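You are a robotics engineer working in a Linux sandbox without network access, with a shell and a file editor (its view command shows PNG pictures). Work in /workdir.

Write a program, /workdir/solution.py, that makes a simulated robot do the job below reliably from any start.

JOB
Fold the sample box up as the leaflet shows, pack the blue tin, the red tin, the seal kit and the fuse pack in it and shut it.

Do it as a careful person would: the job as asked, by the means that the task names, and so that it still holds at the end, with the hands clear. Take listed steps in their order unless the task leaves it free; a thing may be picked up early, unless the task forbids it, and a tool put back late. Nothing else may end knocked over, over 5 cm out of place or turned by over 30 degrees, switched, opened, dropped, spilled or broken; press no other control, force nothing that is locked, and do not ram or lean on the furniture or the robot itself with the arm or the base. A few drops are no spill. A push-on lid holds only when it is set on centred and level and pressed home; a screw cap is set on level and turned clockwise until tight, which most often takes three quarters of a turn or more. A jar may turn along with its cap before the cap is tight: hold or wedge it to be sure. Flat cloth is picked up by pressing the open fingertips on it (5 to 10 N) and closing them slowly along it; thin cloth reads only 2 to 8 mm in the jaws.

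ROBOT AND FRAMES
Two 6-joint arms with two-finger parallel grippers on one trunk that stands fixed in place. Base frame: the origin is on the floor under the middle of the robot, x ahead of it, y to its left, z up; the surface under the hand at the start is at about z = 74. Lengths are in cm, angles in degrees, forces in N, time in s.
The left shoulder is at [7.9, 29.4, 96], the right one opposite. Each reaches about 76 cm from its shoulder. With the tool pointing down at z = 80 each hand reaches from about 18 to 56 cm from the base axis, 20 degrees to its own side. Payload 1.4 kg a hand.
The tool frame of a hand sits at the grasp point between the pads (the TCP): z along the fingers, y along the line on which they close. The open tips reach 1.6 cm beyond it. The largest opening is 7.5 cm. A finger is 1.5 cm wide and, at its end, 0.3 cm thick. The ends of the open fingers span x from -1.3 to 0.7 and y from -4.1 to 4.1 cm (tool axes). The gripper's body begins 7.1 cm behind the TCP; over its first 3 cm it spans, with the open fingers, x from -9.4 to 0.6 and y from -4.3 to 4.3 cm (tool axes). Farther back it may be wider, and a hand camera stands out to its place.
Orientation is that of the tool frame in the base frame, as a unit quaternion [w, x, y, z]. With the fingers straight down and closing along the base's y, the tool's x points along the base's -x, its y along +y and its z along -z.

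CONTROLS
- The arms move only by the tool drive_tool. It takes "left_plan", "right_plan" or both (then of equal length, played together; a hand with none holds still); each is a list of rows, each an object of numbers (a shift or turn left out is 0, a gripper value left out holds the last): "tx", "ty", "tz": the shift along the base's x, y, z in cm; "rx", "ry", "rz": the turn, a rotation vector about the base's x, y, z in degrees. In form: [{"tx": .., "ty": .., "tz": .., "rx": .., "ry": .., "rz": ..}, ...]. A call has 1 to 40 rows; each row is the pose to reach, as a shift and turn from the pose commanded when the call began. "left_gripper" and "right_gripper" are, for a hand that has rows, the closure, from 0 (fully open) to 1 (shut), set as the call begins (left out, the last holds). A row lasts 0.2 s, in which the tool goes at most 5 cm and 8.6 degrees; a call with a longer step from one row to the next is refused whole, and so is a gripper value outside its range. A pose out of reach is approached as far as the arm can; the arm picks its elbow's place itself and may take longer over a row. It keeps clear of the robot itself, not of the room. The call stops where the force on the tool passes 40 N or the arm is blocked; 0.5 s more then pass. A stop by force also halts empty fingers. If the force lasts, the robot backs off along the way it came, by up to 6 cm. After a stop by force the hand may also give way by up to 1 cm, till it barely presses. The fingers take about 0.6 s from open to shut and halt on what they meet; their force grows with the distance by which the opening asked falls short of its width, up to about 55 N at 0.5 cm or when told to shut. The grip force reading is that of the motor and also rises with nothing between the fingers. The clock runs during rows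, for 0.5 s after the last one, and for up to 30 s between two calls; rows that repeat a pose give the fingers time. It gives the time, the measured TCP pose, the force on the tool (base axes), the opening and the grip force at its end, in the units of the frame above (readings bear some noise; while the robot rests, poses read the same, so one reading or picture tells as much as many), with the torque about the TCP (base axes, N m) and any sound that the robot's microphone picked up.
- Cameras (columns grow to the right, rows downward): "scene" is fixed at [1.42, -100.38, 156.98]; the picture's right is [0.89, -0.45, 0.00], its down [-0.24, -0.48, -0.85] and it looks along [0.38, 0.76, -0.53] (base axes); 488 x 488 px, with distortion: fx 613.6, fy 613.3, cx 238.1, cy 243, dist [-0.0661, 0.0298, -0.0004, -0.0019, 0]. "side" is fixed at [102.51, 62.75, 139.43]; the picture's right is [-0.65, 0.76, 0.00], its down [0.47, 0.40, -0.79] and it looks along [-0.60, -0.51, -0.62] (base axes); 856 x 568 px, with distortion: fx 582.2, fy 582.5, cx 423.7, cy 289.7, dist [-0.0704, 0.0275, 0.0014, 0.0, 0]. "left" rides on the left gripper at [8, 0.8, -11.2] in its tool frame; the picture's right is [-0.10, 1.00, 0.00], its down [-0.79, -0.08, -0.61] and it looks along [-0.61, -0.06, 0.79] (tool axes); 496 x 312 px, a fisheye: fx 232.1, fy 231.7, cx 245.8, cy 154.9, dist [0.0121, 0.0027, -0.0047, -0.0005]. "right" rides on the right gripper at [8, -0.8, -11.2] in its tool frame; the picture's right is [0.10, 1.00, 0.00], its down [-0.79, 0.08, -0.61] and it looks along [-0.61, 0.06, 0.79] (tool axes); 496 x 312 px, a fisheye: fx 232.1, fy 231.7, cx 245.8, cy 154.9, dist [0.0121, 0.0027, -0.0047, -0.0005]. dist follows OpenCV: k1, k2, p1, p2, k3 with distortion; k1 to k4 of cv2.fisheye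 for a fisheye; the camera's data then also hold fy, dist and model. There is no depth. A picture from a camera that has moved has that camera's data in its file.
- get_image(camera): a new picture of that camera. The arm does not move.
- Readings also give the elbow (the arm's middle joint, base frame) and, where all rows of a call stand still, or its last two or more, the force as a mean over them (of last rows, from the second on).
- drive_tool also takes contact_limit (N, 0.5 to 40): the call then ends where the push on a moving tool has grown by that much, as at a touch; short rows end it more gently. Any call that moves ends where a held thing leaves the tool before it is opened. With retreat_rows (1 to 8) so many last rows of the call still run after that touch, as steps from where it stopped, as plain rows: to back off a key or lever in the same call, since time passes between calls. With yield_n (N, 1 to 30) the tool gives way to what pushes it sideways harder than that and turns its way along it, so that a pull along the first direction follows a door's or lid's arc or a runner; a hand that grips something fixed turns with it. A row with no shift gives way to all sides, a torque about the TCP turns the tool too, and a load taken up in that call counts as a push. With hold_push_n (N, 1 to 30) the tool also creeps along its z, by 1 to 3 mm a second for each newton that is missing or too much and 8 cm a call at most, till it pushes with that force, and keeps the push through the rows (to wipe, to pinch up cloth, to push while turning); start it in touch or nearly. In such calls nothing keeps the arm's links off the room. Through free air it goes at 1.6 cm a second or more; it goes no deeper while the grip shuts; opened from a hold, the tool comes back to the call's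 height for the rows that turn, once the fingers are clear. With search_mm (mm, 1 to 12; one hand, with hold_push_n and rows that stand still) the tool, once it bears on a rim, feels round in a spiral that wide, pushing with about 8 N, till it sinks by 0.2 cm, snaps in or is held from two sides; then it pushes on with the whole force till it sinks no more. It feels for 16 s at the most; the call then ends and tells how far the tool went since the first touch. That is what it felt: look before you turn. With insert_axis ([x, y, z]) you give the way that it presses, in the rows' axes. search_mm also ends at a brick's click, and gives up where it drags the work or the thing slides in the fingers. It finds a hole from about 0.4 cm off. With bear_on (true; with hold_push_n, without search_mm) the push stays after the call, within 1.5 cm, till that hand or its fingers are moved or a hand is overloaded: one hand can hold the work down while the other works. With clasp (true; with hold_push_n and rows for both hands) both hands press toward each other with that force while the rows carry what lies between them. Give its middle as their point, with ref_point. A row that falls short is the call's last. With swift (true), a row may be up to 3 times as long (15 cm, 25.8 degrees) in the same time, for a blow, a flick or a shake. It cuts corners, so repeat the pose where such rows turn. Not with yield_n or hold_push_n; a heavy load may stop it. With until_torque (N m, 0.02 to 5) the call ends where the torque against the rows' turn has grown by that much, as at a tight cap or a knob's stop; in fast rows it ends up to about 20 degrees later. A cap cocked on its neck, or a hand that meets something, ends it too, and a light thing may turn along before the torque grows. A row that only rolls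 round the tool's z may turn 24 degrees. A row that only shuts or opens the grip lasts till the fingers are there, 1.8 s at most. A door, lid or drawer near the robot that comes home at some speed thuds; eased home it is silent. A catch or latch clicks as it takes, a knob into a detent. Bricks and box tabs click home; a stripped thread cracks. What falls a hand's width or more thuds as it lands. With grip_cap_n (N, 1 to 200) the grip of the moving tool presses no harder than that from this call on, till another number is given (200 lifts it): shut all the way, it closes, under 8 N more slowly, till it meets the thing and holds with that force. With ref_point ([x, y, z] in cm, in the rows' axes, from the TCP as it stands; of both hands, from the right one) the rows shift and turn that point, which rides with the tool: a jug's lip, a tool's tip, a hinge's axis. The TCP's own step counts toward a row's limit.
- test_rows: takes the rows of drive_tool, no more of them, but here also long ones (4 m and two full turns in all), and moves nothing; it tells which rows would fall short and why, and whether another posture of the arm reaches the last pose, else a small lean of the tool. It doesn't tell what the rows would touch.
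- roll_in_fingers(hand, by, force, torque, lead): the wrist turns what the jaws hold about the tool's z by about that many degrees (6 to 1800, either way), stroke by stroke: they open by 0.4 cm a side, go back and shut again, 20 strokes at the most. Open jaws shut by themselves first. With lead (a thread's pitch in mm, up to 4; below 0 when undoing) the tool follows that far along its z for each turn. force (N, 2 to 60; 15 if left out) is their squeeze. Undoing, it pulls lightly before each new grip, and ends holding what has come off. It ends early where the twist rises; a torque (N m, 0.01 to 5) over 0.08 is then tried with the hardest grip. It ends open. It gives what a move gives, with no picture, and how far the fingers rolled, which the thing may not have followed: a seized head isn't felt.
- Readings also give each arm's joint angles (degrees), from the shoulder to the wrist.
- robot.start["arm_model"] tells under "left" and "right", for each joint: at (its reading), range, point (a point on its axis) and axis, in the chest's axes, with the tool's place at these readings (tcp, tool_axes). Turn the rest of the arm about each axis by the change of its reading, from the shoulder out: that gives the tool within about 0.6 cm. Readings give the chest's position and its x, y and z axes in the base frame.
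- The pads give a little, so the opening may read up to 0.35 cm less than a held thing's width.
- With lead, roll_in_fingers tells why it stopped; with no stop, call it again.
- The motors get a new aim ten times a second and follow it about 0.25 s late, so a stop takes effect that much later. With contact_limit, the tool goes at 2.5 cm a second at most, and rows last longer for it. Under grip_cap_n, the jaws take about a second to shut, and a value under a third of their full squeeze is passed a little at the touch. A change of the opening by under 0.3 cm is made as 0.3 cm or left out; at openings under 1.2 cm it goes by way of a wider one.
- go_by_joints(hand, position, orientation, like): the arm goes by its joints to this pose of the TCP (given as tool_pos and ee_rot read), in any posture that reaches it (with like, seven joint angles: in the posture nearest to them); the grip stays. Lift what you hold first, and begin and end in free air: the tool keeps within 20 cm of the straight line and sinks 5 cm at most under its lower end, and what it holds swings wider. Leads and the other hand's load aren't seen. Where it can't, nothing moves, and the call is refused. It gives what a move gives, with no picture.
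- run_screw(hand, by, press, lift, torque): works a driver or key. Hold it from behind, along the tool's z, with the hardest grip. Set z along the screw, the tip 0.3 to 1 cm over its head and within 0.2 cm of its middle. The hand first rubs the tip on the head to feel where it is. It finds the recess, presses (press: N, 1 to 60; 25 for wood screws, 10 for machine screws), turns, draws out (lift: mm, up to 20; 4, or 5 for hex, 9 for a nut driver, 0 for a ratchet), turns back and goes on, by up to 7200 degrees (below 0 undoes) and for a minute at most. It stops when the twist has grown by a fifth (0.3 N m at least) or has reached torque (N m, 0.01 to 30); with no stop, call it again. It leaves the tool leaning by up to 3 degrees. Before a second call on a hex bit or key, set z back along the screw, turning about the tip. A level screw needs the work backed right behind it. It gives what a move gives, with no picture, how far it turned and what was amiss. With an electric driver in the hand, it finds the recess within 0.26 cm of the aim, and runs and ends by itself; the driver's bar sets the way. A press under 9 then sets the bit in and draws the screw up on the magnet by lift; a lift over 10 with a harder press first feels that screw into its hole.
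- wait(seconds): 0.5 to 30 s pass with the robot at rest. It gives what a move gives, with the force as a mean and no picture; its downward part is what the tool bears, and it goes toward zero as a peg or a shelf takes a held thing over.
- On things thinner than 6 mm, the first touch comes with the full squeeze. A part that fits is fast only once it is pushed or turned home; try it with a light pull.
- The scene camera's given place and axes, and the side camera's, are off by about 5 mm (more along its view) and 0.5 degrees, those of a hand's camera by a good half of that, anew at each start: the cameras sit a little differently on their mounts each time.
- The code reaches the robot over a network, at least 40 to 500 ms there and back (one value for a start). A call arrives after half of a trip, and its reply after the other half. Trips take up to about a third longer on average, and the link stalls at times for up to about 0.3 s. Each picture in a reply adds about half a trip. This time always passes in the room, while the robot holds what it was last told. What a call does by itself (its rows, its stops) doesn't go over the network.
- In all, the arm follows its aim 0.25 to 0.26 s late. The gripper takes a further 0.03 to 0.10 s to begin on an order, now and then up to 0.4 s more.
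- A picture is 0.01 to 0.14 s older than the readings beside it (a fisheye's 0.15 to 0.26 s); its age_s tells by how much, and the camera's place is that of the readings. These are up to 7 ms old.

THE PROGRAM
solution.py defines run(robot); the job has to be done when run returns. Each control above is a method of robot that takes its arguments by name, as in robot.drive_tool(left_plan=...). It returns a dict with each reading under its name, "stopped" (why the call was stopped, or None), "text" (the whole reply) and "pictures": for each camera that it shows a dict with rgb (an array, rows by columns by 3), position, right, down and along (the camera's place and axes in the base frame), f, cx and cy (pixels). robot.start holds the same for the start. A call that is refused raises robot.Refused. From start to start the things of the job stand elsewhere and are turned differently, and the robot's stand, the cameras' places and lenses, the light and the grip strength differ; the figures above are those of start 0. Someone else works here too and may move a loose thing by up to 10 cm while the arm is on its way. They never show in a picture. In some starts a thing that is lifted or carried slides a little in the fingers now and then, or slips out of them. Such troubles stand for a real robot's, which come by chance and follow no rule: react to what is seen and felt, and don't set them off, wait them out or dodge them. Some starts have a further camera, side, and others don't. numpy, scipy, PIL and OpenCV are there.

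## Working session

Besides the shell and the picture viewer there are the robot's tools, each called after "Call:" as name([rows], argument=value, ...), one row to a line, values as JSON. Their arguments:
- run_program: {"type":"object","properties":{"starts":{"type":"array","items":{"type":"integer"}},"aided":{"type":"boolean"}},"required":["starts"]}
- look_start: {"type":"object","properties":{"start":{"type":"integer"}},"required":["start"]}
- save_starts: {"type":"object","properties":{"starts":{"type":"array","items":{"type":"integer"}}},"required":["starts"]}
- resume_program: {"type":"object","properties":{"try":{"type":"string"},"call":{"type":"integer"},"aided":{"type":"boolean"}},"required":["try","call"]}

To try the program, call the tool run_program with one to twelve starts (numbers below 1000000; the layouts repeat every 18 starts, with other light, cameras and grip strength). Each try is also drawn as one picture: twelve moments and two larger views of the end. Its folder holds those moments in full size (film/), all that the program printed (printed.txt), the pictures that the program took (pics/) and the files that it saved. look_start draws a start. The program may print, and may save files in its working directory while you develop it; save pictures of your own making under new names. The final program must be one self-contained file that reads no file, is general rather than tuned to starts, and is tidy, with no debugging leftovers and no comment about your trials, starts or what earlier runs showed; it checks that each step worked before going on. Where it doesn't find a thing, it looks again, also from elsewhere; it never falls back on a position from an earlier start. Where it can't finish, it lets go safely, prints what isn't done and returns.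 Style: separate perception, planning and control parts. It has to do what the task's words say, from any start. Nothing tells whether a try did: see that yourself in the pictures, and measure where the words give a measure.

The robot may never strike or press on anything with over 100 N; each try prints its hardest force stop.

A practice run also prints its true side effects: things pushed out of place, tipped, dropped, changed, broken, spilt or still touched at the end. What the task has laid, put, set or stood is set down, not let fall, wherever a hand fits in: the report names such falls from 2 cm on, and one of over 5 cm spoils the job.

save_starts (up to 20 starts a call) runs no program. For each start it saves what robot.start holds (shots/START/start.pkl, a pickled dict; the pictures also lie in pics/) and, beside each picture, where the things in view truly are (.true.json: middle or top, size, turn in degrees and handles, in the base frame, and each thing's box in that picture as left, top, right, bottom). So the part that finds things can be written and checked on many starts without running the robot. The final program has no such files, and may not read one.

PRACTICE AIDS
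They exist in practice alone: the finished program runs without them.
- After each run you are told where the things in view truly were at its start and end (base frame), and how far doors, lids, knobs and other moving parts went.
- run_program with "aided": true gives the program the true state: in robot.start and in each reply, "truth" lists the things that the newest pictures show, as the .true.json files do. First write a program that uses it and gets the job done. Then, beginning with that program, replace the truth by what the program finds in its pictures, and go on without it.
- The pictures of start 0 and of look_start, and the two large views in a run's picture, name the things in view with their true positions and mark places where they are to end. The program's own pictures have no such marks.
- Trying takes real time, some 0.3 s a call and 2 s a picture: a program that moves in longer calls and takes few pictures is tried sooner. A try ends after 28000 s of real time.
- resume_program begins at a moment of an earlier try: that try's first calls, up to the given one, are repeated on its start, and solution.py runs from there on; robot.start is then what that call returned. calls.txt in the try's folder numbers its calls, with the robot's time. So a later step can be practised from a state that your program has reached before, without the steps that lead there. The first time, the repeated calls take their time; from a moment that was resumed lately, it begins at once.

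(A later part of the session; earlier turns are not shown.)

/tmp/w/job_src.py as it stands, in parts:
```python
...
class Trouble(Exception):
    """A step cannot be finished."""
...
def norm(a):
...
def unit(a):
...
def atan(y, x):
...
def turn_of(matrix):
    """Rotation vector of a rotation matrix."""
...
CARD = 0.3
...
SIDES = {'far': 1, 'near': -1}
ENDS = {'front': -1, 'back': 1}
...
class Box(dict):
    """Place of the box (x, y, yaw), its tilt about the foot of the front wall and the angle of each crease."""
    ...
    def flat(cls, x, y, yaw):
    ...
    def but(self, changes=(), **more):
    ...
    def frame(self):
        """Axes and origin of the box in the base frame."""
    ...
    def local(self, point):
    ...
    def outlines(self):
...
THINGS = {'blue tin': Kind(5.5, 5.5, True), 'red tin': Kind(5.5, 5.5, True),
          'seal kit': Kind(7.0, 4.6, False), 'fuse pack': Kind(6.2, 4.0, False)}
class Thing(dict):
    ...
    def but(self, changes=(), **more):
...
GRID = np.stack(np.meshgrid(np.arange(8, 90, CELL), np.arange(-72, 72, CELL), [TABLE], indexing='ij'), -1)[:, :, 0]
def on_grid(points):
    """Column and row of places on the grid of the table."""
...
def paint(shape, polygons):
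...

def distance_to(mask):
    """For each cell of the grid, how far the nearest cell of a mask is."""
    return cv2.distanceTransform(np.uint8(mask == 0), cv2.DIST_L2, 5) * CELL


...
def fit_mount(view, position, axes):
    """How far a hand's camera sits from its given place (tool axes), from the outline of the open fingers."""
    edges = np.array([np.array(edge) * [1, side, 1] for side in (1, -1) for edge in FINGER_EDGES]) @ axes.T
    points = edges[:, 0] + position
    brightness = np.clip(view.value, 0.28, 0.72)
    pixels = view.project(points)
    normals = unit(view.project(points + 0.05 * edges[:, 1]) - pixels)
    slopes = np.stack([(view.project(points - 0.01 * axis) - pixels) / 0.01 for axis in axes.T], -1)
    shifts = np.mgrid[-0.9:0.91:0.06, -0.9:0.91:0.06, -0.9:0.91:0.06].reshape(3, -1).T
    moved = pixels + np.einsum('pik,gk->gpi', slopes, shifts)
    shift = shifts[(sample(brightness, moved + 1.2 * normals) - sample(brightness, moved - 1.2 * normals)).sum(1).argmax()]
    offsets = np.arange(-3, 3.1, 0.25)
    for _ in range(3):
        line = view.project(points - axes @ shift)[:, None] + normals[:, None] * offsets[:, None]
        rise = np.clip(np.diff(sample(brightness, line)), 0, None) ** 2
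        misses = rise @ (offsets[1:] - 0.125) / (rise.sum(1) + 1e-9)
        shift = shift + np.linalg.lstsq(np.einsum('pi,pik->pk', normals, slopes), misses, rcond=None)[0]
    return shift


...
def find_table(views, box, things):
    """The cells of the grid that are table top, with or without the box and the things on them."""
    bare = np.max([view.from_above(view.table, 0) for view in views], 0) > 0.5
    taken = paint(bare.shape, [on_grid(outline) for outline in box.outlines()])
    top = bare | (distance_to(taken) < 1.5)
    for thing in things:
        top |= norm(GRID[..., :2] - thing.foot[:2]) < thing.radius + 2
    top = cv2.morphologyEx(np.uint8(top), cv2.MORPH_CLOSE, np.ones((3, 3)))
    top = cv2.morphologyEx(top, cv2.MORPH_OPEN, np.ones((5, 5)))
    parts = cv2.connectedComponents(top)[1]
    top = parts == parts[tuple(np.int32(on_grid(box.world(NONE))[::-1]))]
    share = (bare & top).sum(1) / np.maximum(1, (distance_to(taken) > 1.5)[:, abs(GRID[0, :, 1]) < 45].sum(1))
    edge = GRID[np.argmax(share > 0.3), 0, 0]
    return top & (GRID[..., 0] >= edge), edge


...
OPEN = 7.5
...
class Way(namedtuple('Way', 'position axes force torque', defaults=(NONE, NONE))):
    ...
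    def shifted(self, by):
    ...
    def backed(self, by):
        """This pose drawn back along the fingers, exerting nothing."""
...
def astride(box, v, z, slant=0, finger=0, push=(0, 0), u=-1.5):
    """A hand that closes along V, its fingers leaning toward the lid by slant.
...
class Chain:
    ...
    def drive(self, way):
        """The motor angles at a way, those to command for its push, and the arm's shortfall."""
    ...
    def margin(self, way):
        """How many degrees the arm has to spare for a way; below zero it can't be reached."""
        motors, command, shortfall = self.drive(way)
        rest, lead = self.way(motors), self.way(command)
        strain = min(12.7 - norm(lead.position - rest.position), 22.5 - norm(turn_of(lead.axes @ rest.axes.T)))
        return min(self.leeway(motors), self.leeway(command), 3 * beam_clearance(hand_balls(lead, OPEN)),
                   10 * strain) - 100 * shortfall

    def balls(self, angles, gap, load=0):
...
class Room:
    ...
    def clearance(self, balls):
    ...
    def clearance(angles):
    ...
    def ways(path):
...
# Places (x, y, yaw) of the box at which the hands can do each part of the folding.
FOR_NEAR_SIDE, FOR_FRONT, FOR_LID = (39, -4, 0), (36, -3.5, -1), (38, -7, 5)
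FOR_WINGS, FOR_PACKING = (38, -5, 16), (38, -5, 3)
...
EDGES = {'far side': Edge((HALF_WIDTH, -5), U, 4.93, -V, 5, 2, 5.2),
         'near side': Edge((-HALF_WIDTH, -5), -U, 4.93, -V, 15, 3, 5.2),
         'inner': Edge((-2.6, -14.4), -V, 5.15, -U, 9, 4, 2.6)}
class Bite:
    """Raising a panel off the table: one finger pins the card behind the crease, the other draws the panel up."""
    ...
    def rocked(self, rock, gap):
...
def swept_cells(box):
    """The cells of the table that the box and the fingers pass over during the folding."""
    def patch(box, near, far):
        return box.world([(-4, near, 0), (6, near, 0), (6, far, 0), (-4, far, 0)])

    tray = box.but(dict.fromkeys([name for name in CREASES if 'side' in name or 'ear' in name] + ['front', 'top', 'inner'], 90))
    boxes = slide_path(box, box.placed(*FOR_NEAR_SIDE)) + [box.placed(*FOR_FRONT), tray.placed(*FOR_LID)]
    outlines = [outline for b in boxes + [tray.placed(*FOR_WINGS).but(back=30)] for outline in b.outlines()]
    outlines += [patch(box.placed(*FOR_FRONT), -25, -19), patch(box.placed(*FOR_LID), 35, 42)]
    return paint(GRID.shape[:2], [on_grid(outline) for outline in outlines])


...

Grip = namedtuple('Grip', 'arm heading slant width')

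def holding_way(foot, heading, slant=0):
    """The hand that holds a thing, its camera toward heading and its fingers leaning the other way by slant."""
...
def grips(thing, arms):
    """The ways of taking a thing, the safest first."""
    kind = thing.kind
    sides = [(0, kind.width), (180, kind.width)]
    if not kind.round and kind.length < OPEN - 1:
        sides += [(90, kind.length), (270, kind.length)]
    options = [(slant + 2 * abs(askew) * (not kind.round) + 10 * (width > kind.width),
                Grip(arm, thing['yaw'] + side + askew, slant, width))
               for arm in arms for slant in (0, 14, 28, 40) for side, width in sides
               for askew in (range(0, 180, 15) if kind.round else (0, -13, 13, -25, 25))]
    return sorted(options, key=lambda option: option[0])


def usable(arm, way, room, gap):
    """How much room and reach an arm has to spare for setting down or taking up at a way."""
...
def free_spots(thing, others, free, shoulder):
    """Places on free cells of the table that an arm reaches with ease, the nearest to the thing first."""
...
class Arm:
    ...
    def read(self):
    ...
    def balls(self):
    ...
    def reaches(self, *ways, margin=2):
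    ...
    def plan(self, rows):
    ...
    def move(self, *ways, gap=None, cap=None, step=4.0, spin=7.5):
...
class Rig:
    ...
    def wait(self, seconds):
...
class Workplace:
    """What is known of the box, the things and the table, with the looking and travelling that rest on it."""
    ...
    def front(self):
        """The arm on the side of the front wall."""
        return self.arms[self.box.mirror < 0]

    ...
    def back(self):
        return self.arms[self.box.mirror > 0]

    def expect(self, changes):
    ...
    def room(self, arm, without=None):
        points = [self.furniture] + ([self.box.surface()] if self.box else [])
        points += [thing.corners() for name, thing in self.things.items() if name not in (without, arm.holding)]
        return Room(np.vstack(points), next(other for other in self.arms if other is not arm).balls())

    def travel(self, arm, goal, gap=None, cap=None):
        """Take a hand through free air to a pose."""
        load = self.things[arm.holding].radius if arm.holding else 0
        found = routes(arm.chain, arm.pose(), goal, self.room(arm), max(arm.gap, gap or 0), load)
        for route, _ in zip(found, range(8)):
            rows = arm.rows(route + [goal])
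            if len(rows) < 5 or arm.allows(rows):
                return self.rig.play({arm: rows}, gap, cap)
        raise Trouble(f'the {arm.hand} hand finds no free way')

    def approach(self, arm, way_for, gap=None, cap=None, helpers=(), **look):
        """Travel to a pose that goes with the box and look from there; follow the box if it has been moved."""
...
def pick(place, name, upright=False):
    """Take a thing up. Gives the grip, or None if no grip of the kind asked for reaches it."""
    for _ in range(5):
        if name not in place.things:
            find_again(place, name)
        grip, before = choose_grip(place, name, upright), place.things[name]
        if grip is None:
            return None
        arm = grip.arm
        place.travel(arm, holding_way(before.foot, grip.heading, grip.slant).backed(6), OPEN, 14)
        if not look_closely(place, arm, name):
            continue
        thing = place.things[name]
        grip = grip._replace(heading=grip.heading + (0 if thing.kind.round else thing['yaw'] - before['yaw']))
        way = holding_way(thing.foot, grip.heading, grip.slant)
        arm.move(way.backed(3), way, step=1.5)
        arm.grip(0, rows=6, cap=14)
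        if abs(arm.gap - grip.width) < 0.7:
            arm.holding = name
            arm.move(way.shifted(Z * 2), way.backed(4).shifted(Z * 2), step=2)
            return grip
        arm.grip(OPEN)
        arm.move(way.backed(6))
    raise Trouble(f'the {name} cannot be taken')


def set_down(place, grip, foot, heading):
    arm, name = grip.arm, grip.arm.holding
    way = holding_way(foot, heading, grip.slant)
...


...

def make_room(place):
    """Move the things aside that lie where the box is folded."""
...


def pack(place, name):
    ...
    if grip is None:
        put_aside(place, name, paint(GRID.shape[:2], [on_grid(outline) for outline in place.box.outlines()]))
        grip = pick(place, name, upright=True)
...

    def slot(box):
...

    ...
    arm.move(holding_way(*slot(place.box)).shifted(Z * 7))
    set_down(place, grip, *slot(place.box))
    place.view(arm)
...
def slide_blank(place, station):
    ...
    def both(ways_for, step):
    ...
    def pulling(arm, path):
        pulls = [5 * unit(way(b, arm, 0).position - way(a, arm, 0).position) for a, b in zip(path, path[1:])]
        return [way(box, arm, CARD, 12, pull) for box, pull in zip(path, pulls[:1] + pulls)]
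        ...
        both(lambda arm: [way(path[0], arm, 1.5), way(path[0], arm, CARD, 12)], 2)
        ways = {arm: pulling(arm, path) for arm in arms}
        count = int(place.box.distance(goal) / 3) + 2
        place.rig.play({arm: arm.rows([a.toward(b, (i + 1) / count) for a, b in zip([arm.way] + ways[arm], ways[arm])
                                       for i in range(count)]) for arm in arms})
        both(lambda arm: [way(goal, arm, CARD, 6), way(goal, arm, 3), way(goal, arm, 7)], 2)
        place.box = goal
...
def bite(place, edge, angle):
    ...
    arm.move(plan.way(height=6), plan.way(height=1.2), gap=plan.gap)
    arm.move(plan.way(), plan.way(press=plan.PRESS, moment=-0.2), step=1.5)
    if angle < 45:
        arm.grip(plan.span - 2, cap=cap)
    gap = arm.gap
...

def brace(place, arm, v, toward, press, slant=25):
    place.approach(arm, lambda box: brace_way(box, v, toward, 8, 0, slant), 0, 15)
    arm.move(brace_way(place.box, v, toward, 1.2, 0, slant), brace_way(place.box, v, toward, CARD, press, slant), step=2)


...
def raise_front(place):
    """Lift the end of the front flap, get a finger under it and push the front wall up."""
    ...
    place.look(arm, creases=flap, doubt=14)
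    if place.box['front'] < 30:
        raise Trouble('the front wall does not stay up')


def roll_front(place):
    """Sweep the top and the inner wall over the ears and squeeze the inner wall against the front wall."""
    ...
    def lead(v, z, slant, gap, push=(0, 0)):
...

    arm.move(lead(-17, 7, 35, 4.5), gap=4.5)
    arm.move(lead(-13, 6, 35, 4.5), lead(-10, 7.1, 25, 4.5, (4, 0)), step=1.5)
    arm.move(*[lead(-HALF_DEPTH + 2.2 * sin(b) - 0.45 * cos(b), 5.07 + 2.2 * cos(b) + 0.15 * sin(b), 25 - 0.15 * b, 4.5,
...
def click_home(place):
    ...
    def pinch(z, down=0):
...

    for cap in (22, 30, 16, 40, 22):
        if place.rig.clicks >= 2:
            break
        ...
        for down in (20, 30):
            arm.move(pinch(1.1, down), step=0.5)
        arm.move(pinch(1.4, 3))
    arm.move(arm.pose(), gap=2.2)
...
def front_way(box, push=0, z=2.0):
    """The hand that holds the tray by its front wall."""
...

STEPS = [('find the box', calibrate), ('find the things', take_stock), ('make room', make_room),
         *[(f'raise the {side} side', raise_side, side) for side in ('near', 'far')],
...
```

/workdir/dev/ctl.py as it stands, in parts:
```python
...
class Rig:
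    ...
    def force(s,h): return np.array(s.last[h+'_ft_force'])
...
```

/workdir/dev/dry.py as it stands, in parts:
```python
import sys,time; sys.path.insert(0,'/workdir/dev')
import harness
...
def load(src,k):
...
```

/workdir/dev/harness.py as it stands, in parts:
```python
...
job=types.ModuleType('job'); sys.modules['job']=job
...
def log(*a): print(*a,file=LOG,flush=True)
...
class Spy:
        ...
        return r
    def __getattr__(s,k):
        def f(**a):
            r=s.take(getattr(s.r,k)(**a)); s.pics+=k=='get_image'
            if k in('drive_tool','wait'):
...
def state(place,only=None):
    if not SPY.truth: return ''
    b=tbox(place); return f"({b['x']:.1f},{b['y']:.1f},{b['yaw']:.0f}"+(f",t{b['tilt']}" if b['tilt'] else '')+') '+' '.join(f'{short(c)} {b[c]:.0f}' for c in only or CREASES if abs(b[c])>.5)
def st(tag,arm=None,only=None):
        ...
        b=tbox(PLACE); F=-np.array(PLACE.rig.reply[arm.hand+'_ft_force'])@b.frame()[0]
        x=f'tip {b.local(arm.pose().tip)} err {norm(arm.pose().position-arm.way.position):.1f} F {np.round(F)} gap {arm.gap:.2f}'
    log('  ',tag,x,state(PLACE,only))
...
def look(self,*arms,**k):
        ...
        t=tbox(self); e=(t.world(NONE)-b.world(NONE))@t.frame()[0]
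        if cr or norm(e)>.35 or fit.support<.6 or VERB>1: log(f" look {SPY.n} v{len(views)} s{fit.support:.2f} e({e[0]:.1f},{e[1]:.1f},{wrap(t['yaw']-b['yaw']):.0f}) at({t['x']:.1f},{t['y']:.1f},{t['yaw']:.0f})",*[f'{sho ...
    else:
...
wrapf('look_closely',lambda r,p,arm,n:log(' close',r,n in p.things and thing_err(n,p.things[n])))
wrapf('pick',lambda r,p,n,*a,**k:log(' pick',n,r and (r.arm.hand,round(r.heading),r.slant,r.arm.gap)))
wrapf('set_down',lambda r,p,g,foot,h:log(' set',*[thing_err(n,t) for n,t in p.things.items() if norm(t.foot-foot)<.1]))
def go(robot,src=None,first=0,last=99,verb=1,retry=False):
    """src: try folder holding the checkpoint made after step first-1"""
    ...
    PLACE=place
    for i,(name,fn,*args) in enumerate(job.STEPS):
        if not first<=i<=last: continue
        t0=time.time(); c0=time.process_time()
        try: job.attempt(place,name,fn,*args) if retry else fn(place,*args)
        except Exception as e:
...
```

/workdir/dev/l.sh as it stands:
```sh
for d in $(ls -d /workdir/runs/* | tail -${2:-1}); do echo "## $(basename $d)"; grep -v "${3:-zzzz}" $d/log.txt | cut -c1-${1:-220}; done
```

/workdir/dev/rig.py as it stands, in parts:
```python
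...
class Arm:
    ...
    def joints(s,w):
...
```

```bash
cd /workdir/src; python3 - <<'E'
def sub(p,*pairs):
    s=open(p).read()
    for a,b in zip(pairs[::2],pairs[1::2]):
        assert a in s,a
        s=s.replace(a,b)
    open(p,'w').write(s)
open('/workdir/dev/ed.py','w').write('''def sub(p,*pairs):
    p='/workdir/src/'+{1:'1_model',2:'2_perception',3:'3_planning',4:'4_control',5:'5_steps'}[p]+'.py'
    s=open(p).read()
    for a,b in zip(pairs[::2],pairs[1::2]):
        if isinstance(a,tuple):
            i=s.index(a[0]); j=s.index(a[1],i) if a[1] else len(s); s=s[:i]+b+s[j:]
        else:
            assert a in s,a
            s=s.replace(a,b)
    open(p,'w').write(s)
''')
import sys; sys.path.insert(0,'/workdir/dev')
from ed import sub
sub(3,"(39, -4, 0), (36, -3.5, -1)","(39.5, -4, 0), (35.3, -4, -6)",
"strain = min(12.7 - norm(lead.position - rest.position), 22.5 -","strain = min(12.4 - norm(lead.position - rest.position), 22 -",
"'arm heading slant width'","'name arm heading slant width'","Grip(arm, thing['yaw']","Grip(thing['name'], arm, thing['yaw']")
sub(4,"if name not in (without, arm.holding)]","if name not in (without, held)]",
"        points = [self.furniture] +","        held = arm.holding and arm.holding.name\n        points = [self.furniture] +",
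"self.things[arm.holding].radius","self.things[arm.holding.name].radius")
sub(5,"arm.holding = name","arm.holding = grip",
("def set_down(","def make_room"),'''def set_down(place, arm, foot, heading):
    grip = arm.holding
    way, thing = holding_way(foot, heading, grip.slant), place.things[grip.name]
    arm.move(way.shifted(Z * 1.5), step=2)
    arm.move(way.shifted(-Z * 0.4), step=0.6)
    arm.grip(min(OPEN, arm.gap + 1.2), rows=3)
    arm.holding = None
    place.things[grip.name] = thing.but(x=foot[0], y=foot[1], z=foot[2], yaw=thing['yaw'] + heading - grip.heading)
    arm.move(way.backed(3), way.backed(7), step=2)


def set_aside(place, arm, taken):
    """Set what an arm holds down on a spot that is easy to reach and lies outside the cells that are taken."""
    grip, shoulder, room = arm.holding, arm.chain.joints[0], place.room(arm)
    thing = place.things[grip.name]
    others = [other for other in place.things.values() if other is not thing]
    for foot in free_spots(thing, others, place.top & (taken == 0), shoulder):
        heading = grip.heading + atan(*(foot - shoulder)[1::-1]) - atan(*(thing.foot - shoulder)[1::-1])
        way = holding_way(foot, heading, grip.slant)
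        if usable(arm, way, room, OPEN) > 1.5:
            place.travel(arm, way.shifted(Z * 4))
            return set_down(place, arm, foot, heading)
    raise Trouble(f'there is no room for the {grip.name}')


def put_aside(place, name, taken):
    grip = pick(place, name)
    if grip is None:
        raise Trouble(f'the {name} is out of reach')
    set_aside(place, grip.arm, taken)


''',
"paint(GRID.shape[:2], [on_grid(outline) for outline in place.box.outlines()])","cells_under(place.box.outlines())",
"set_down(place, grip, *slot(place.box))","set_down(place, arm, *slot(place.box))",
"""        ways = {arm: pulling(arm, path) for arm in arms}
""","""        ways = {arm: pulling(arm, path) for arm in arms}
        ends = {arm: arm.pose().tip + ways[arm][-1].tip - ways[arm][0].tip for arm in arms}
""",
"""        both(lambda arm: [way(goal, arm, CARD, 6)""","""        for _ in range(3):
            lags = {arm: (ends[arm] - arm.pose().tip) * (1, 1, 0) for arm in arms}
            if max(map(norm, lags.values())) > 0.3:
                both(lambda arm: [arm.way.shifted(lags[arm] / max(1, norm(lags[arm]) / 1.5))], 0.5)
        both(lambda arm: [way(goal, arm, CARD, 6)""",
"[5 * unit(","[6 * unit(",
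"""def brace(place, arm, v, toward, press, slant=25):
""","""def brace(place, arm, v, toward, press, slant=25):
    if arm.way.force.any():
        return
""",
"""    arm.move(lead(-17, 7, 35, 4.5), gap=4.5)
""","""    if place.box['front'] < 30:
        raise_front(place)
    place.approach(arm, lambda box: astride(box, -17, 8, 35, 2.25), 4.5)
    brace(place, place.back, 4.5, -V, 20, 33)
""",
"""    for cap in (22, 30, 16, 40, 22):
""","""    if arm.gap > 2:
        place.approach(arm, lambda box: front_way(box, z=10), 3)
        brace(place, place.back, 4.5, -V, 20, 33)
        arm.move(pinch(6), pinch(1.6), step=2)
    for cap in (22, 30, 16, 40, 22):
""",
"""            arm.move(pinch(1.1, down), step=0.5)
""","""            arm.move(pinch(1.1, down), step=0.5); st(f'{cap} {down}', arm, ['front', 'top', 'inner'])
""",
("STEPS = [",None),'''# --- the whole job -----------------------------------------------------------

def release(place, arm):
    """Free a hand gently and draw it back."""
    if arm.holding and arm.gap < 2:
        place.things.pop(arm.holding.name)
        arm.holding = None
    if arm.holding:
        set_aside(place, arm, cells_under(place.box.outlines()))
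    if arm is place.front and place.box['tilt']:
        place.expect({'tilt': 0})
        arm.move(front_way(place.box), spin=4)
    pose = arm.pose()
    if place.room(arm).clearance(arm.balls()) < 2:
        arm.move(pose, gap=min(OPEN, arm.gap + 2) if arm.gap > 0.08 else None)
        backs = [way for way in (pose.backed(7), pose.shifted(Z * 7), pose.backed(4)) if arm.reaches(way)]
        arm.move(*backs[:1], step=2)


def let_go(place):
    """Get both hands out of the way, as far as that can be done."""
    for action in (release, Workplace.park):
        for arm in (place.back, place.front):
            try:
                action(place, arm)
            except Trouble as trouble:
                print(f'the {arm.hand} hand is not clear yet: {trouble}')


Step = namedtuple('Step', 'name action arguments creases', defaults=((), ()))
FRONT, LID_CREASES = ['front', 'top', 'inner'], ['back', 'lid']
STEPS = [Step('find the box', calibrate),
         Step('find the things', take_stock),
         Step('make room', make_room),
         *[Step(f'raise the {side} side', raise_side, [side], [f'{side} side']) for side in ('near', 'far')],
         *[Step(f'fold the {end} ears in', fold_ears, [end], [f'{side} {end} ear' for side in SIDES]) for end in ENDS],
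         Step('raise the front wall', raise_front, [], FRONT),
         Step('roll the front wall over', roll_front, [], FRONT),
         Step('lock the tabs', click_home),
         Step('raise the lid', raise_lid, [], LID_CREASES),
         *[Step(f'bend the {side} wing', bend_wing, [side], ['back', f'{side} wing']) for side in SIDES],
         Step('bend the flap', bend_flap, [], ['back', 'flap']),
         *[Step(f'pack the {name}', pack, [name]) for name in THINGS],
         Step('crease the lid', crease_lid, [], LID_CREASES),
         Step('shut the lid', shut_lid, [], LID_CREASES)]


def attempt(place, step, tries=4):
    """Do a step; after a trouble let go, look what state the box is in and try again. Tells whether it is done."""
    for count in range(tries):
        try:
            if count and place.top is not None:
                place.look(*place.arms, creases=step.creases, doubt=30)
            step.action(place, *step.arguments)
            return True
        except (Trouble, place.rig.robot.Refused) as trouble:
            print(f'{step.name}: {trouble}')
            let_go(place)
    return False


def run(robot):
    place = Workplace(robot)
    for index, step in enumerate(STEPS):
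        if not attempt(place, step):
            print('Not done:', ', '.join(step.name for step in STEPS[index:]))
            return
    print('The box is folded, packed and shut.')
''')
sub(3,"    return paint(GRID.shape[:2], [on_grid(outline) for outline in outlines])","    return cells_under(outlines)")
sub(2,"def distance_to(mask):",'''def cells_under(outlines):
    return paint(GRID.shape[:2], [on_grid(outline) for outline in outlines])


def distance_to(mask):''',"taken = paint(bare.shape, [on_grid(outline) for outline in box.outlines()])","taken = cells_under(box.outlines())")
sub(4,"return self.arms[self.box.mirror < 0]","return self.arms[bool(self.box) and self.box.mirror < 0]","return self.arms[self.box.mirror > 0]","return self.other(self.front)\n\n    def other(self, arm):\n        return self.arms[arm is self.arms[0]]",
"next(other for other in self.arms if other is not arm).balls()","self.other(arm).balls()")
sub(5,"if arm is place.front and place.box['tilt']:","if arm is place.front and place.box and place.box['tilt']:",
"        arm.move(*backs[:1], step=2)","        arm.move(*backs[:1] or [pose], step=2)")
s=open('/workdir/dev/harness.py').read()
s=s.replace("for i,(name,fn,*args) in enumerate(job.STEPS):","job.print=lambda *a:(log('PRINT',SPY.n,*a,state(place)),print(*a))\n    for i,step in enumerate(job.STEPS):\n        name,fn,args=step[:3]")
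s=s.replace("try: job.attempt(place,name,fn,*args) if retry else fn(place,*args)","try:\n            if not retry: fn(place,*args)\n            elif not job.attempt(place,step,retry): raise Trouble('gave up')")
s=s.replace("    def __getattr__(s,k):\n","    def __getattr__(s,k):\n        if k=='Refused': return s.r.Refused\n")
s=s.replace("lambda r,p,g,foot,h:","lambda r,p,a,foot,h:")
s=s.replace("if cr or norm(e)>.35 or","if cr or norm(e-getattr(self,'e0',0))>.35 or").replace("    else:\n        t=None","        self.e0=e\n    else:\n        t=None")
s=s.replace("(r.arm.hand,round(r.heading),r.slant,r.arm.gap)","(r.arm.hand,round(r.heading),r.slant,r.arm.gap)")
open('/workdir/dev/harness.py','w').write(s)
E
cat > ../solution.py <<'E'
import sys; sys.path.insert(0,'/workdir/dev')
from harness import go
def run(robot):
    go(robot,'071_start6',4)
E
cd /tmp/w; python3 -c "
import sys; sys.path.insert(0,'/workdir/dev')
import harness"
```

```text
(no output)
```

Call:
resume_program(try="071_start6", call=148, aided=true)

```text
start 6: the program ran to its end; ended at 383 s after 63 calls; force stops 1, the hardest at 40 N; side effects: sample box right side is still touched; picture: runs/072_start6/film.png
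truly, at the start (base frame, cm): sample box middle [39.1, -6.4, 74.1], turned 10.0 degrees; blue tin middle [49.8, -34.0, 74.9], turned -15.0 degrees; sample box inside top [39.0, -6.2, 74.3], turned 10.0 degrees; red tin middle [41.3, -41.3, 74.9], turned -170.0 degrees; seal kit middle [56.4, 25.5, 74.9], turned 14.0 degrees; fuse pack middle [43.1, 35.6, 74.9], turned 116.0 degrees; sample box inner wall middle [41.9, -23.3, 74.1], turned to 0.0 degrees (shut 90.0, open 0.0); sample box back wall middle [37.1, 5.1, 74.1], turned to -0.0 degrees (shut 90.0, open 0.0); sample box lid middle [35.3, 16.0, 74.1], turned to 0.0 degrees (shut 90.0, open 0.0); sample box wall top middle [41.4, -20.6, 74.1], turned to -0.0 degrees (shut 90.0, open 0.0); sample box left lid wing middle [24.3, 14.5, 74.1], turned to 0.0 degrees (shut 90.0, open 0.0); sample box front wall middle [41.0, -17.9, 74.1], turned to -0.0 degrees (shut 90.0, open 0.0); sample box left back ear middle [25.2, 3.0, 74.1], turned to 0.0 degrees (shut 90.0, open 0.0); sample box left front ear middle [29.1, -20.0, 74.1], turned to -0.0 degrees (shut 90.0, open 0.0); sample box right lid wing middle [46.2, 18.2, 74.1], turned to 0.0 degrees (shut 90.0, open 0.0); sample box lid flap middle [33.5, 26.5, 74.1], turned to 0.0 degrees (shut 90.0, open 0.0)
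truly, at the end (base frame, cm): sample box middle [35.3, -3.0, 74.2], turned -5.0 degrees; blue tin middle [49.8, -34.0, 74.9], turned -15.0 degrees; sample box inside top [35.4, -2.9, 74.3], turned -5.0 degrees; red tin middle [41.3, -41.3, 74.9], turned -170.0 degrees; seal kit middle [49.8, 46.3, 74.9], turned 40.0 degrees; fuse pack middle [35.7, 42.0, 74.9], turned 129.0 degrees; sample box right side middle [47.1, -4.0, 75.3], turned to 28.7 degrees (shut 90.0, open 0.0); sample box right front ear middle [46.2, -15.7, 75.3], turned to 0.0 degrees (shut 90.0, open 0.0); sample box front wall middle [34.4, -14.6, 74.2], turned to 0.2 degrees (shut 90.0, open 0.0); sample box lid middle [37.1, 19.6, 74.1], turned to 0.0 degrees (shut 90.0, open 0.0); sample box wall top middle [34.2, -17.4, 74.2], turned to 0.0 degrees (shut 90.0, open 0.0); sample box right back ear middle [48.0, 7.6, 75.3], turned to 0.0 degrees (shut 90.0, open 0.0); sample box inner wall middle [34.0, -20.1, 74.2], turned to 0.0 degrees (shut 90.0, open 0.0); sample box back wall middle [36.3, 8.6, 74.2], turned to -0.0 degrees (shut 90.0, open 0.0); sample box right lid wing middle [48.2, 19.1, 74.2], turned to 0.1 degrees (shut 90.0, open 0.0); sample box lid flap middle [38.0, 30.3, 74.2], turned to 0.0 degrees (shut 90.0, open 0.0)
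truly, parts that move: sample box inner wall turns from 90 (shut) to 0 (open) degrees: 0 at the start, 0 to 0 on the way, 0 at the end; sample box back wall turns from 90 (shut) to 0 (open) degrees: -0 at the start, -0 to -0 on the way, -0 at the end; sample box lid turns from 90 (shut) to 0 (open) degrees: 0 at the start, -0.1 to 0 on the way, 0 at the end; sample box wall top turns from 90 (shut) to 0 (open) degrees: -0 at the start, -0 to -0 on the way, 0 at the end; sample box left lid wing turns from 90 (shut) to 0 (open) degrees: 0 at the start, 0 to 0.1 on the way, 0.1 at the end; sample box front wall turns from 90 (shut) to 0 (open) degrees: -0 at the start, -0 to 0.2 on the way, 0.2 at the end; sample box left back ear turns from 90 (shut) to 0 (open) degrees: 0 at the start, -35.8 to 0 on the way, -13.7 at the end; sample box left front ear turns from 90 (shut) to 0 (open) degrees: -0 at the start, -35.3 to -0 on the way, -13.4 at the end
FAIL raise the far side
```

```bash
cd /workdir; sh dev/l.sh 200
```

```text
## 072_start6
 look 153 v1 s0.86 e(0.4,0.5,1) at(39.8,-4.3,4)
 look 167 v3 s0.78 e(0.4,0.2,1) at(36.5,-3.6,-3) fs 0/0
 look 178 v3 s0.79 e(0.4,0.3,1) at(36.7,-3.6,-3) fs 12/14
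 look 189 v3 s0.77 e(0.5,0.2,1) at(37.0,-3.7,-3) fs 19/23
 look 202 v3 s0.79 e(0.4,0.2,1) at(36.1,-3.3,-3) fs 26/27
  TEXT 207 381.1 ['stopped in row 2 (right hand): the force on the tool passed its limit at 40 N (the readings are from after the stop); the commanded pose is now the measured one']
FAIL 4 raise the far side n 207 Trouble('a move was cut short (stopped in row 2 (right hand): the force on the tool passed its limit at 40 N (the readings are from after the stop); the commanded pose 
['raise_side:1478', 'bite:1436', 'move:1043', 'play:1088']
```

```bash
cd /tmp/w; cat > t4.py <<'E'
import sys,time; sys.path.insert(0,'/workdir/dev')
from harness import *
place,n,tr=pickle.load(open('/workdir/runs/071_start6/ck4.pkl','rb')); arm=place.front
for pitch in (-8,5,15,25):
  for y,yaw in ((-4,-6),(-4,-14),(-4,-22)):
    out=[]
    for x in (32,34,36,38):
        b=Box.flat(x,y,yaw); r=[]
        for a in (20,70):
            p=Bite(b,EDGES['far side']._replace(pitch=pitch),a); r.append(next((k for k in range(50,8,-2) if arm.reaches(p.rocked(k,6),p.rocked(k,3))),0)*arm.reaches(p.way(height=8),p.way(press=24,moment=-.2)))
        out.append(f'{x}:{r}')
    print(pitch,y,yaw,*out)
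p=Bite(Box.flat(36,-4,-6),EDGES['far side'],20)
for k in (0,20,28,34):
    w=p.rocked(k,6); m,c,s=arm.chain.drive(w); a,b=arm.chain.way(m),arm.chain.way(c); print(k,m,c,norm(a.position-b.position).round(1),norm(turn_of(a.axes@b.axes.T)).round(1))
E
python3 t4.py
```

```text
-8 -4 -6 32:[50, 50] 34:[48, 50] 36:[42, 50] 38:[0, 46]
-8 -4 -14 32:[50, 50] 34:[50, 50] 36:[50, 50] 38:[50, 50]
-8 -4 -22 32:[50, 50] 34:[50, 50] 36:[50, 50] 38:[50, 50]
5 -4 -6 32:[30, 36] 34:[28, 32] 36:[24, 28] 38:[22, 26]
5 -4 -14 32:[42, 48] 34:[36, 48] 36:[32, 40] 38:[28, 34]
5 -4 -22 32:[50, 50] 34:[50, 50] 36:[46, 50] 38:[40, 50]
15 -4 -6 32:[18, 20] 34:[18, 20] 36:[16, 18] 38:[14, 16]
15 -4 -14 32:[22, 26] 34:[20, 24] 36:[18, 22] 38:[16, 20]
15 -4 -22 32:[30, 42] 34:[26, 34] 36:[22, 28] 38:[20, 24]
25 -4 -6 32:[10, 12] 34:[10, 10] 36:[0, 10] 38:[0, 0]
25 -4 -14 32:[10, 12] 34:[10, 10] 36:[0, 10] 38:[0, 0]
25 -4 -22 32:[12, 14] 34:[10, 12] 36:[10, 10] 38:[0, 10]
0 [ 29.9  54.7  75.5  44.8  83.3 -54.4] [ 30.3  61.8  79.1  41.6  80.7 -54.2] 7.8 8.1
20 [ 35.2  41.8 101.7  16.8  96.2 -51.6] [ 35.6  48.8 105.9  22.   89.4 -49.1] 10.8 17.8
28 [ 37.7  39.1 109.9   5.9 102.  -51.3] [ 38.   46.  114.2  14.1  93.3 -48. ] 12.2 21.2
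34 [ 39.5  37.9 115.4  -2.6 106.6 -51.5] [ 39.9  44.8 119.7   7.7  96.6 -47.6] 13.0 23.3
```

```bash
cd /workdir/dev; python3 - <<'E'
from ed import sub
sub(3,"U, 4.93, -V, 5, 2, 5.2)","U, 4.93, -V, -5, 3, 5.2)","(35.3, -4, -6)","(35.5, -4, -5)")
sub(5,"24 if angle < 8 else 32","26 if angle < 8 else 36","cap = 12 if angle < 30 else 20","cap = 12 if angle < 20 else 18",
"    place.rig.wait(4)\n    over","    st(f'rock {rock} fold {folded:.1f}', arm, ['far side', 'near side', 'top', 'inner']); place.rig.wait(4)\n    over")
E
```

```text
(no output)
```

Call:
resume_program(try="071_start6", call=148, aided=true)

```text
start 6: the program ran to its end; ended at 412 s after 74 calls; force stops 0; side effects: none; picture: runs/073_start6/film.png
truly, at the start (base frame, cm): sample box middle [39.1, -6.4, 74.1], turned 10.0 degrees; blue tin middle [49.8, -34.0, 74.9], turned -15.0 degrees; sample box inside top [39.0, -6.2, 74.3], turned 10.0 degrees; red tin middle [41.3, -41.3, 74.9], turned -170.0 degrees; seal kit middle [56.4, 25.5, 74.9], turned 14.0 degrees; fuse pack middle [43.1, 35.6, 74.9], turned 116.0 degrees; sample box inner wall middle [41.9, -23.3, 74.1], turned to 0.0 degrees (shut 90.0, open 0.0); sample box back wall middle [37.1, 5.1, 74.1], turned to -0.0 degrees (shut 90.0, open 0.0); sample box lid middle [35.3, 16.0, 74.1], turned to 0.0 degrees (shut 90.0, open 0.0); sample box wall top middle [41.4, -20.6, 74.1], turned to -0.0 degrees (shut 90.0, open 0.0); sample box left lid wing middle [24.3, 14.5, 74.1], turned to 0.0 degrees (shut 90.0, open 0.0); sample box front wall middle [41.0, -17.9, 74.1], turned to -0.0 degrees (shut 90.0, open 0.0); sample box left back ear middle [25.2, 3.0, 74.1], turned to 0.0 degrees (shut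 90.0, open 0.0); sample box left front ear middle [29.1, -20.0, 74.1], turned to -0.0 degrees (shut 90.0, open 0.0); sample box right lid wing middle [46.2, 18.2, 74.1], turned to 0.0 degrees (shut 90.0, open 0.0); sample box lid flap middle [33.5, 26.5, 74.1], turned to 0.0 degrees (shut 90.0, open 0.0)
truly, at the end (base frame, cm): sample box middle [38.4, -3.4, 74.2], turned -1.0 degrees; blue tin middle [49.8, -34.0, 74.9], turned -15.0 degrees; sample box inside top [38.4, -3.2, 74.3], turned -1.0 degrees; red tin middle [41.3, -41.3, 74.9], turned -170.0 degrees; seal kit middle [49.8, 46.3, 74.9], turned 40.0 degrees; fuse pack middle [35.7, 42.0, 74.9], turned 129.0 degrees; sample box right side middle [50.5, -3.5, 74.2], turned to 0.0 degrees (shut 90.0, open 0.0); sample box right front ear middle [50.4, -15.3, 74.2], turned to 0.0 degrees (shut 90.0, open 0.0); sample box lid middle [38.7, 19.3, 74.1], turned to 0.0 degrees (shut 90.0, open 0.0); sample box right back ear middle [50.6, 8.0, 74.2], turned to 0.0 degrees (shut 90.0, open 0.0); sample box left lid wing middle [27.5, 19.8, 74.2], turned to 0.1 degrees (shut 90.0, open 0.0); sample box back wall middle [38.5, 8.2, 74.1], turned to -0.0 degrees (shut 90.0, open 0.0); sample box front wall middle [38.3, -15.0, 74.2], turned to 0.0 degrees (shut 90.0, open 0.0); sample box left back ear middle [28.1, 8.2, 76.6], turned to -13.7 degrees (shut 90.0, open 0.0); sample box lid flap middle [38.8, 30.0, 74.2], turned to 0.0 degrees (shut 90.0, open 0.0); sample box right lid wing middle [49.8, 19.5, 74.2], turned to 0.1 degrees (shut 90.0, open 0.0)
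truly, parts that move: sample box inner wall turns from 90 (shut) to 0 (open) degrees: 0 at the start, 0 to 0 on the way, -0 at the end; sample box back wall turns from 90 (shut) to 0 (open) degrees: -0 at the start, -0 to -0 on the way, -0 at the end; sample box lid turns from 90 (shut) to 0 (open) degrees: 0 at the start, 0 to 0 on the way, 0 at the end; sample box wall top turns from 90 (shut) to 0 (open) degrees: -0 at the start, -0 to -0 on the way, -0 at the end; sample box left lid wing turns from 90 (shut) to 0 (open) degrees: 0 at the start, 0 to 0.1 on the way, 0.1 at the end; sample box front wall turns from 90 (shut) to 0 (open) degrees: -0 at the start, -0 to 0.1 on the way, 0 at the end; sample box left back ear turns from 90 (shut) to 0 (open) degrees: 0 at the start, -13.7 to 0 on the way, -13.7 at the end; sample box left front ear turns from 90 (shut) to 0 (open) degrees: -0 at the start, -13.4 to -0 on the way, -13.4 at the end
FAIL raise the far side
```

```bash
cd /workdir; sh dev/l.sh 200
```

```text
## 073_start6
 look 153 v1 s0.89 e(0.4,0.5,2) at(39.8,-4.3,4)
 look 167 v3 s0.76 e(0.4,0.4,1) at(36.7,-3.5,-2) fs -0/0
   rock 26 fold 1.1 tip [ 9.6 -5.3  1.4] err 0.3 F [ -3.   0. -24.] gap 4.83 (37.2,-3.5,-2) ns 88
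 look 178 v3 s0.73 e(0.3,0.4,1) at(36.9,-3.4,-2) fs 0/0
   rock 26 fold 1.1 tip [ 9.6 -5.   1.5] err 0.5 F [ -4.  -1. -24.] gap 4.89 (37.4,-3.5,-2) ns 88
 look 189 v3 s0.77 e(0.3,0.4,1) at(37.3,-3.5,-2) fs 0/0
   rock 26 fold 1.1 tip [ 9.5 -4.9  1.4] err 0.7 F [ -3.  -0. -24.] gap 4.83 (37.7,-3.5,-1) ns 88
 look 200 v3 s0.77 e(0.3,0.3,1) at(37.7,-3.5,-1) fs 0/0
   rock 24 fold 1.2 tip [ 9.6 -4.9  1.3] err 0.6 F [ -3.  -2. -24.] gap 4.66 (38.1,-3.5,-1) ns 88
 look 211 v3 s0.75 e(0.2,0.5,1) at(38.1,-3.4,-1) fs 0/0
   rock 24 fold 1.2 tip [ 9.7 -5.3  1.3] err 0.5 F [ -2.   0. -23.] gap 5.17 (38.4,-3.4,-1) ns 88
  TEXT 218 409.5 ['right SHORT: row 4 (row 4: joint 4 at its end (1 is at the shoulder); short by 0.6 cm and 1.0 degrees)']
FAIL 4 raise the far side n 218 Trouble('a move was cut short (a pose was out of reach)') (38.4,-3.4,-1) ns 88 nfe -13 nbe -14
['raise_side:1478', 'bite:1442', 'move:1043', 'play:1088']
```

```bash
cd /workdir/dev; python3 - <<'E'
from ed import sub
sub(5,"moment=-0.2), step=1.5)\n","moment=-0.5), step=1.5); st('press', arm, ['x'])\n","arm.grip(plan.span - 2, cap=cap)","arm.grip(plan.span - 2, cap=cap); st('squeeze', arm, ['x'])")
s=open('harness.py').read()
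s=s.replace("x=f'tip {b.local(arm.pose().tip)} err","P=arm.pose(); x=f'tip {b.local(P.tip)} dz {P.axes[2,1]*arm.gap:.2f} rot {turn_of(P.axes@arm.way.axes.T)@b.frame()[0]} err")
s=s.replace("if abs(b[c])>.5)","if abs(b.get(c,0))>.5)")
open('harness.py','w').write(s)
E
```

```text
(no output)
```

Call:
resume_program(try="071_start6", call=148, aided=true)

```text
start 6: the program ran to its end; ended at 436 s after 85 calls; force stops 0; side effects: none; picture: runs/074_start6/film.png
truly, at the start (base frame, cm): sample box middle [39.1, -6.4, 74.1], turned 10.0 degrees; blue tin middle [49.8, -34.0, 74.9], turned -15.0 degrees; sample box inside top [39.0, -6.2, 74.3], turned 10.0 degrees; red tin middle [41.3, -41.3, 74.9], turned -170.0 degrees; seal kit middle [56.4, 25.5, 74.9], turned 14.0 degrees; fuse pack middle [43.1, 35.6, 74.9], turned 116.0 degrees; sample box inner wall middle [41.9, -23.3, 74.1], turned to 0.0 degrees (shut 90.0, open 0.0); sample box back wall middle [37.1, 5.1, 74.1], turned to -0.0 degrees (shut 90.0, open 0.0); sample box lid middle [35.3, 16.0, 74.1], turned to 0.0 degrees (shut 90.0, open 0.0); sample box wall top middle [41.4, -20.6, 74.1], turned to -0.0 degrees (shut 90.0, open 0.0); sample box left lid wing middle [24.3, 14.5, 74.1], turned to 0.0 degrees (shut 90.0, open 0.0); sample box front wall middle [41.0, -17.9, 74.1], turned to -0.0 degrees (shut 90.0, open 0.0); sample box left back ear middle [25.2, 3.0, 74.1], turned to 0.0 degrees (shut 90.0, open 0.0); sample box left front ear middle [29.1, -20.0, 74.1], turned to -0.0 degrees (shut 90.0, open 0.0); sample box right lid wing middle [46.2, 18.2, 74.1], turned to 0.0 degrees (shut 90.0, open 0.0); sample box lid flap middle [33.5, 26.5, 74.1],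 turned to 0.0 degrees (shut 90.0, open 0.0)
truly, at the end (base frame, cm): sample box middle [38.4, -3.4, 74.2], turned -1.0 degrees; blue tin middle [49.8, -34.0, 74.9], turned -15.0 degrees; sample box inside top [38.4, -3.2, 74.3], turned -1.0 degrees; red tin middle [41.3, -41.3, 74.9], turned -170.0 degrees; seal kit middle [49.8, 46.3, 74.9], turned 40.0 degrees; fuse pack middle [35.7, 42.0, 74.9], turned 129.0 degrees; sample box right side middle [50.6, -3.5, 74.2], turned to 0.6 degrees (shut 90.0, open 0.0); sample box right front ear middle [50.4, -15.3, 74.2], turned to 0.0 degrees (shut 90.0, open 0.0); sample box lid middle [38.7, 19.3, 74.1], turned to -0.0 degrees (shut 90.0, open 0.0); sample box right back ear middle [50.7, 8.0, 74.2], turned to 0.0 degrees (shut 90.0, open 0.0); sample box left lid wing middle [27.6, 19.8, 74.2], turned to 0.1 degrees (shut 90.0, open 0.0); sample box front wall middle [38.3, -15.0, 74.2], turned to 0.0 degrees (shut 90.0, open 0.0); sample box back wall middle [38.6, 8.2, 74.1], turned to -0.0 degrees (shut 90.0, open 0.0); sample box left back ear middle [28.2, 8.2, 76.6], turned to -13.7 degrees (shut 90.0, open 0.0); sample box lid flap middle [38.8, 30.0, 74.2], turned to 0.0 degrees (shut 90.0, open 0.0); sample box right lid wing middle [49.8, 19.5, 74.2], turned to 0.1 degrees (shut 90.0, open 0.0)
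truly, parts that move: sample box inner wall turns from 90 (shut) to 0 (open) degrees: 0 at the start, 0 to 0 on the way, -0 at the end; sample box back wall turns from 90 (shut) to 0 (open) degrees: -0 at the start, -0 to -0 on the way, -0 at the end; sample box lid turns from 90 (shut) to 0 (open) degrees: 0 at the start, 0 to 0 on the way, -0 at the end; sample box wall top turns from 90 (shut) to 0 (open) degrees: -0 at the start, -0 to -0 on the way, -0 at the end; sample box left lid wing turns from 90 (shut) to 0 (open) degrees: 0 at the start, 0 to 0.1 on the way, 0.1 at the end; sample box front wall turns from 90 (shut) to 0 (open) degrees: -0 at the start, -0 to 0.1 on the way, 0 at the end; sample box left back ear turns from 90 (shut) to 0 (open) degrees: 0 at the start, -13.7 to 0 on the way, -13.7 at the end; sample box left front ear turns from 90 (shut) to 0 (open) degrees: -0 at the start, -13.4 to -0 on the way, -13.4 at the end
FAIL raise the far side
```

```bash
cd /workdir; sh dev/l.sh 170
```

```text
## 074_start6
 look 153 v1 s0.89 e(0.4,0.5,2) at(39.8,-4.3,4)
 look 167 v3 s0.77 e(0.3,0.3,1) at(36.7,-3.5,-2) fs -0/0
   press tip [11.2 -5.4  0.2] dz 0.24 rot [ 0.4 -0.2 -1.3] err 0.2 F [ -3.  -1. -23.] gap 7.48 (36.7,-3.5,-2) x 37
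   squeeze tip [10.8 -5.3  0.2] dz 0.20 rot [ 0.6 -0.2 -1.3] err 0.2 F [ -1.   0. -24.] gap 6.38 (37.1,-3.6,-2) x 37
   rock 26 fold 1.1 tip [ 9.6 -5.1  1.4] dz -2.02 rot [ 1.9  0.7 -0.9] err 0.3 F [ -3.   1. -22.] gap 4.75 (37.2,-3.6,-2) ns 88
 look 178 v3 s0.78 e(0.3,0.4,1) at(37.0,-3.5,-2) fs 0/0
   press tip [11.  -5.2  0.3] dz 0.25 rot [ 0.3 -0.1 -1.3] err 0.5 F [ -1.  -0. -24.] gap 7.43 (37.0,-3.5,-2) x 37
   squeeze tip [10.9 -5.3  0.2] dz 0.21 rot [ 1.3 -0.  -0.6] err 0.4 F [ -3.   1. -24.] gap 5.94 (37.5,-3.6,-1) x 38
   rock 26 fold 1.1 tip [ 9.7 -5.2  1.4] dz -1.95 rot [ 2.2 -0.2 -0.6] err 0.5 F [ -4.  -1. -24.] gap 4.43 (37.5,-3.6,-1) ns 88
 look 189 v3 s0.75 e(0.2,0.4,1) at(37.2,-3.5,-2) fs 0/0
   press tip [11.2 -5.   0.2] dz 0.23 rot [ 0.5 -0.3 -0.7] err 0.6 F [  7.   4. -24.] gap 7.48 (37.2,-3.5,-2) x 37
   squeeze tip [10.7 -5.1  0.2] dz 0.21 rot [ 1.1 -0.2 -0.7] err 0.6 F [ -3.  -1. -24.] gap 6.45 (37.7,-3.5,-1) x 38
   rock 26 fold 1.1 tip [ 9.5 -5.   1.4] dz -2.07 rot [ 2.7  1.5 -0.4] err 0.6 F [ -2.   0. -25.] gap 5.00 (37.7,-3.5,-1) ns 88
 look 200 v3 s0.78 e(0.3,0.4,0) at(37.6,-3.5,-2) fs 0/0
   press tip [11.2 -5.   0.2] dz 0.22 rot [ 0.5 -0.3 -0.8] err 0.5 F [ -3.  -2. -23.] gap 7.48 (37.6,-3.5,-2) x 38
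   squeeze tip [10.8 -5.1  0.2] dz 0.22 rot [ 1.1 -0.1 -0.7] err 0.6 F [ -3.  -1. -24.] gap 6.40 (38.0,-3.5,-1) x 38
   rock 26 fold 1.1 tip [ 9.4 -5.   1.4] dz -1.92 rot [ 2.3  1.3 -0.5] err 0.7 F [ -1.   2. -24.] gap 4.62 (38.0,-3.5,-1) ns 88
 look 211 v3 s0.76 e(0.2,0.4,1) at(38.0,-3.5,-1) fs 0/0
   press tip [11.2 -5.2  0.2] dz 0.24 rot [ 0.5 -0.2 -1.1] err 0.5 F [ -2.  -1. -24.] gap 7.48 (38.0,-3.5,-1) x 38
   squeeze tip [10.9 -5.1  0.2] dz 0.21 rot [ 0.8 -0.1 -0.8] err 0.5 F [  2.   3. -24.] gap 6.43 (38.4,-3.5,-1) x 38
   rock 24 fold 1.2 tip [ 9.6 -5.   1.3] dz -1.92 rot [ 2.7  1.1 -0.6] err 0.6 F [ -4.  -1. -24.] gap 4.96 (38.5,-3.5,-1) ns 88
 look 222 v3 s0.80 e(-0.1,0.4,1) at(38.4,-3.5,-1) fs 1/0
   press tip [10.9 -5.5  0.3] dz 0.36 rot [-0.6  0.8 -1.5] err 0.7 F [  6.   4. -25.] gap 7.41 (38.4,-3.5,-1) x 38
   squeeze tip [11.4 -5.4  0.2] dz 0.19 rot [-0.  -0.1 -0.7] err 0.1 F [  2.   2. -24.] gap 5.71 (38.6,-3.6,-1) x 39
   rock 22 fold 1.2 tip [10.2 -5.5  1.1] dz -1.53 rot [ 1.8  1.1 -1.1] err 0.1 F [ -6.   0. -24.] gap 4.30 (38.6,-3.5,-1) fs 1 ns 88
  TEXT 229 433.3 ['right SHORT: row 4 (row 4: joint 4 at its end (1 is at the shoulder); short by 2.1 cm and 0.0 degrees)']
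FAIL 4 raise the far side n 229 Trouble('a move was cut short (a pose was out of reach)') (38.4,-3.4,-1) fs 1 ns 88 nfe -13 nbe -14
['raise_side:1478', 'bite:1442', 'move:1043', 'play:1088']
```

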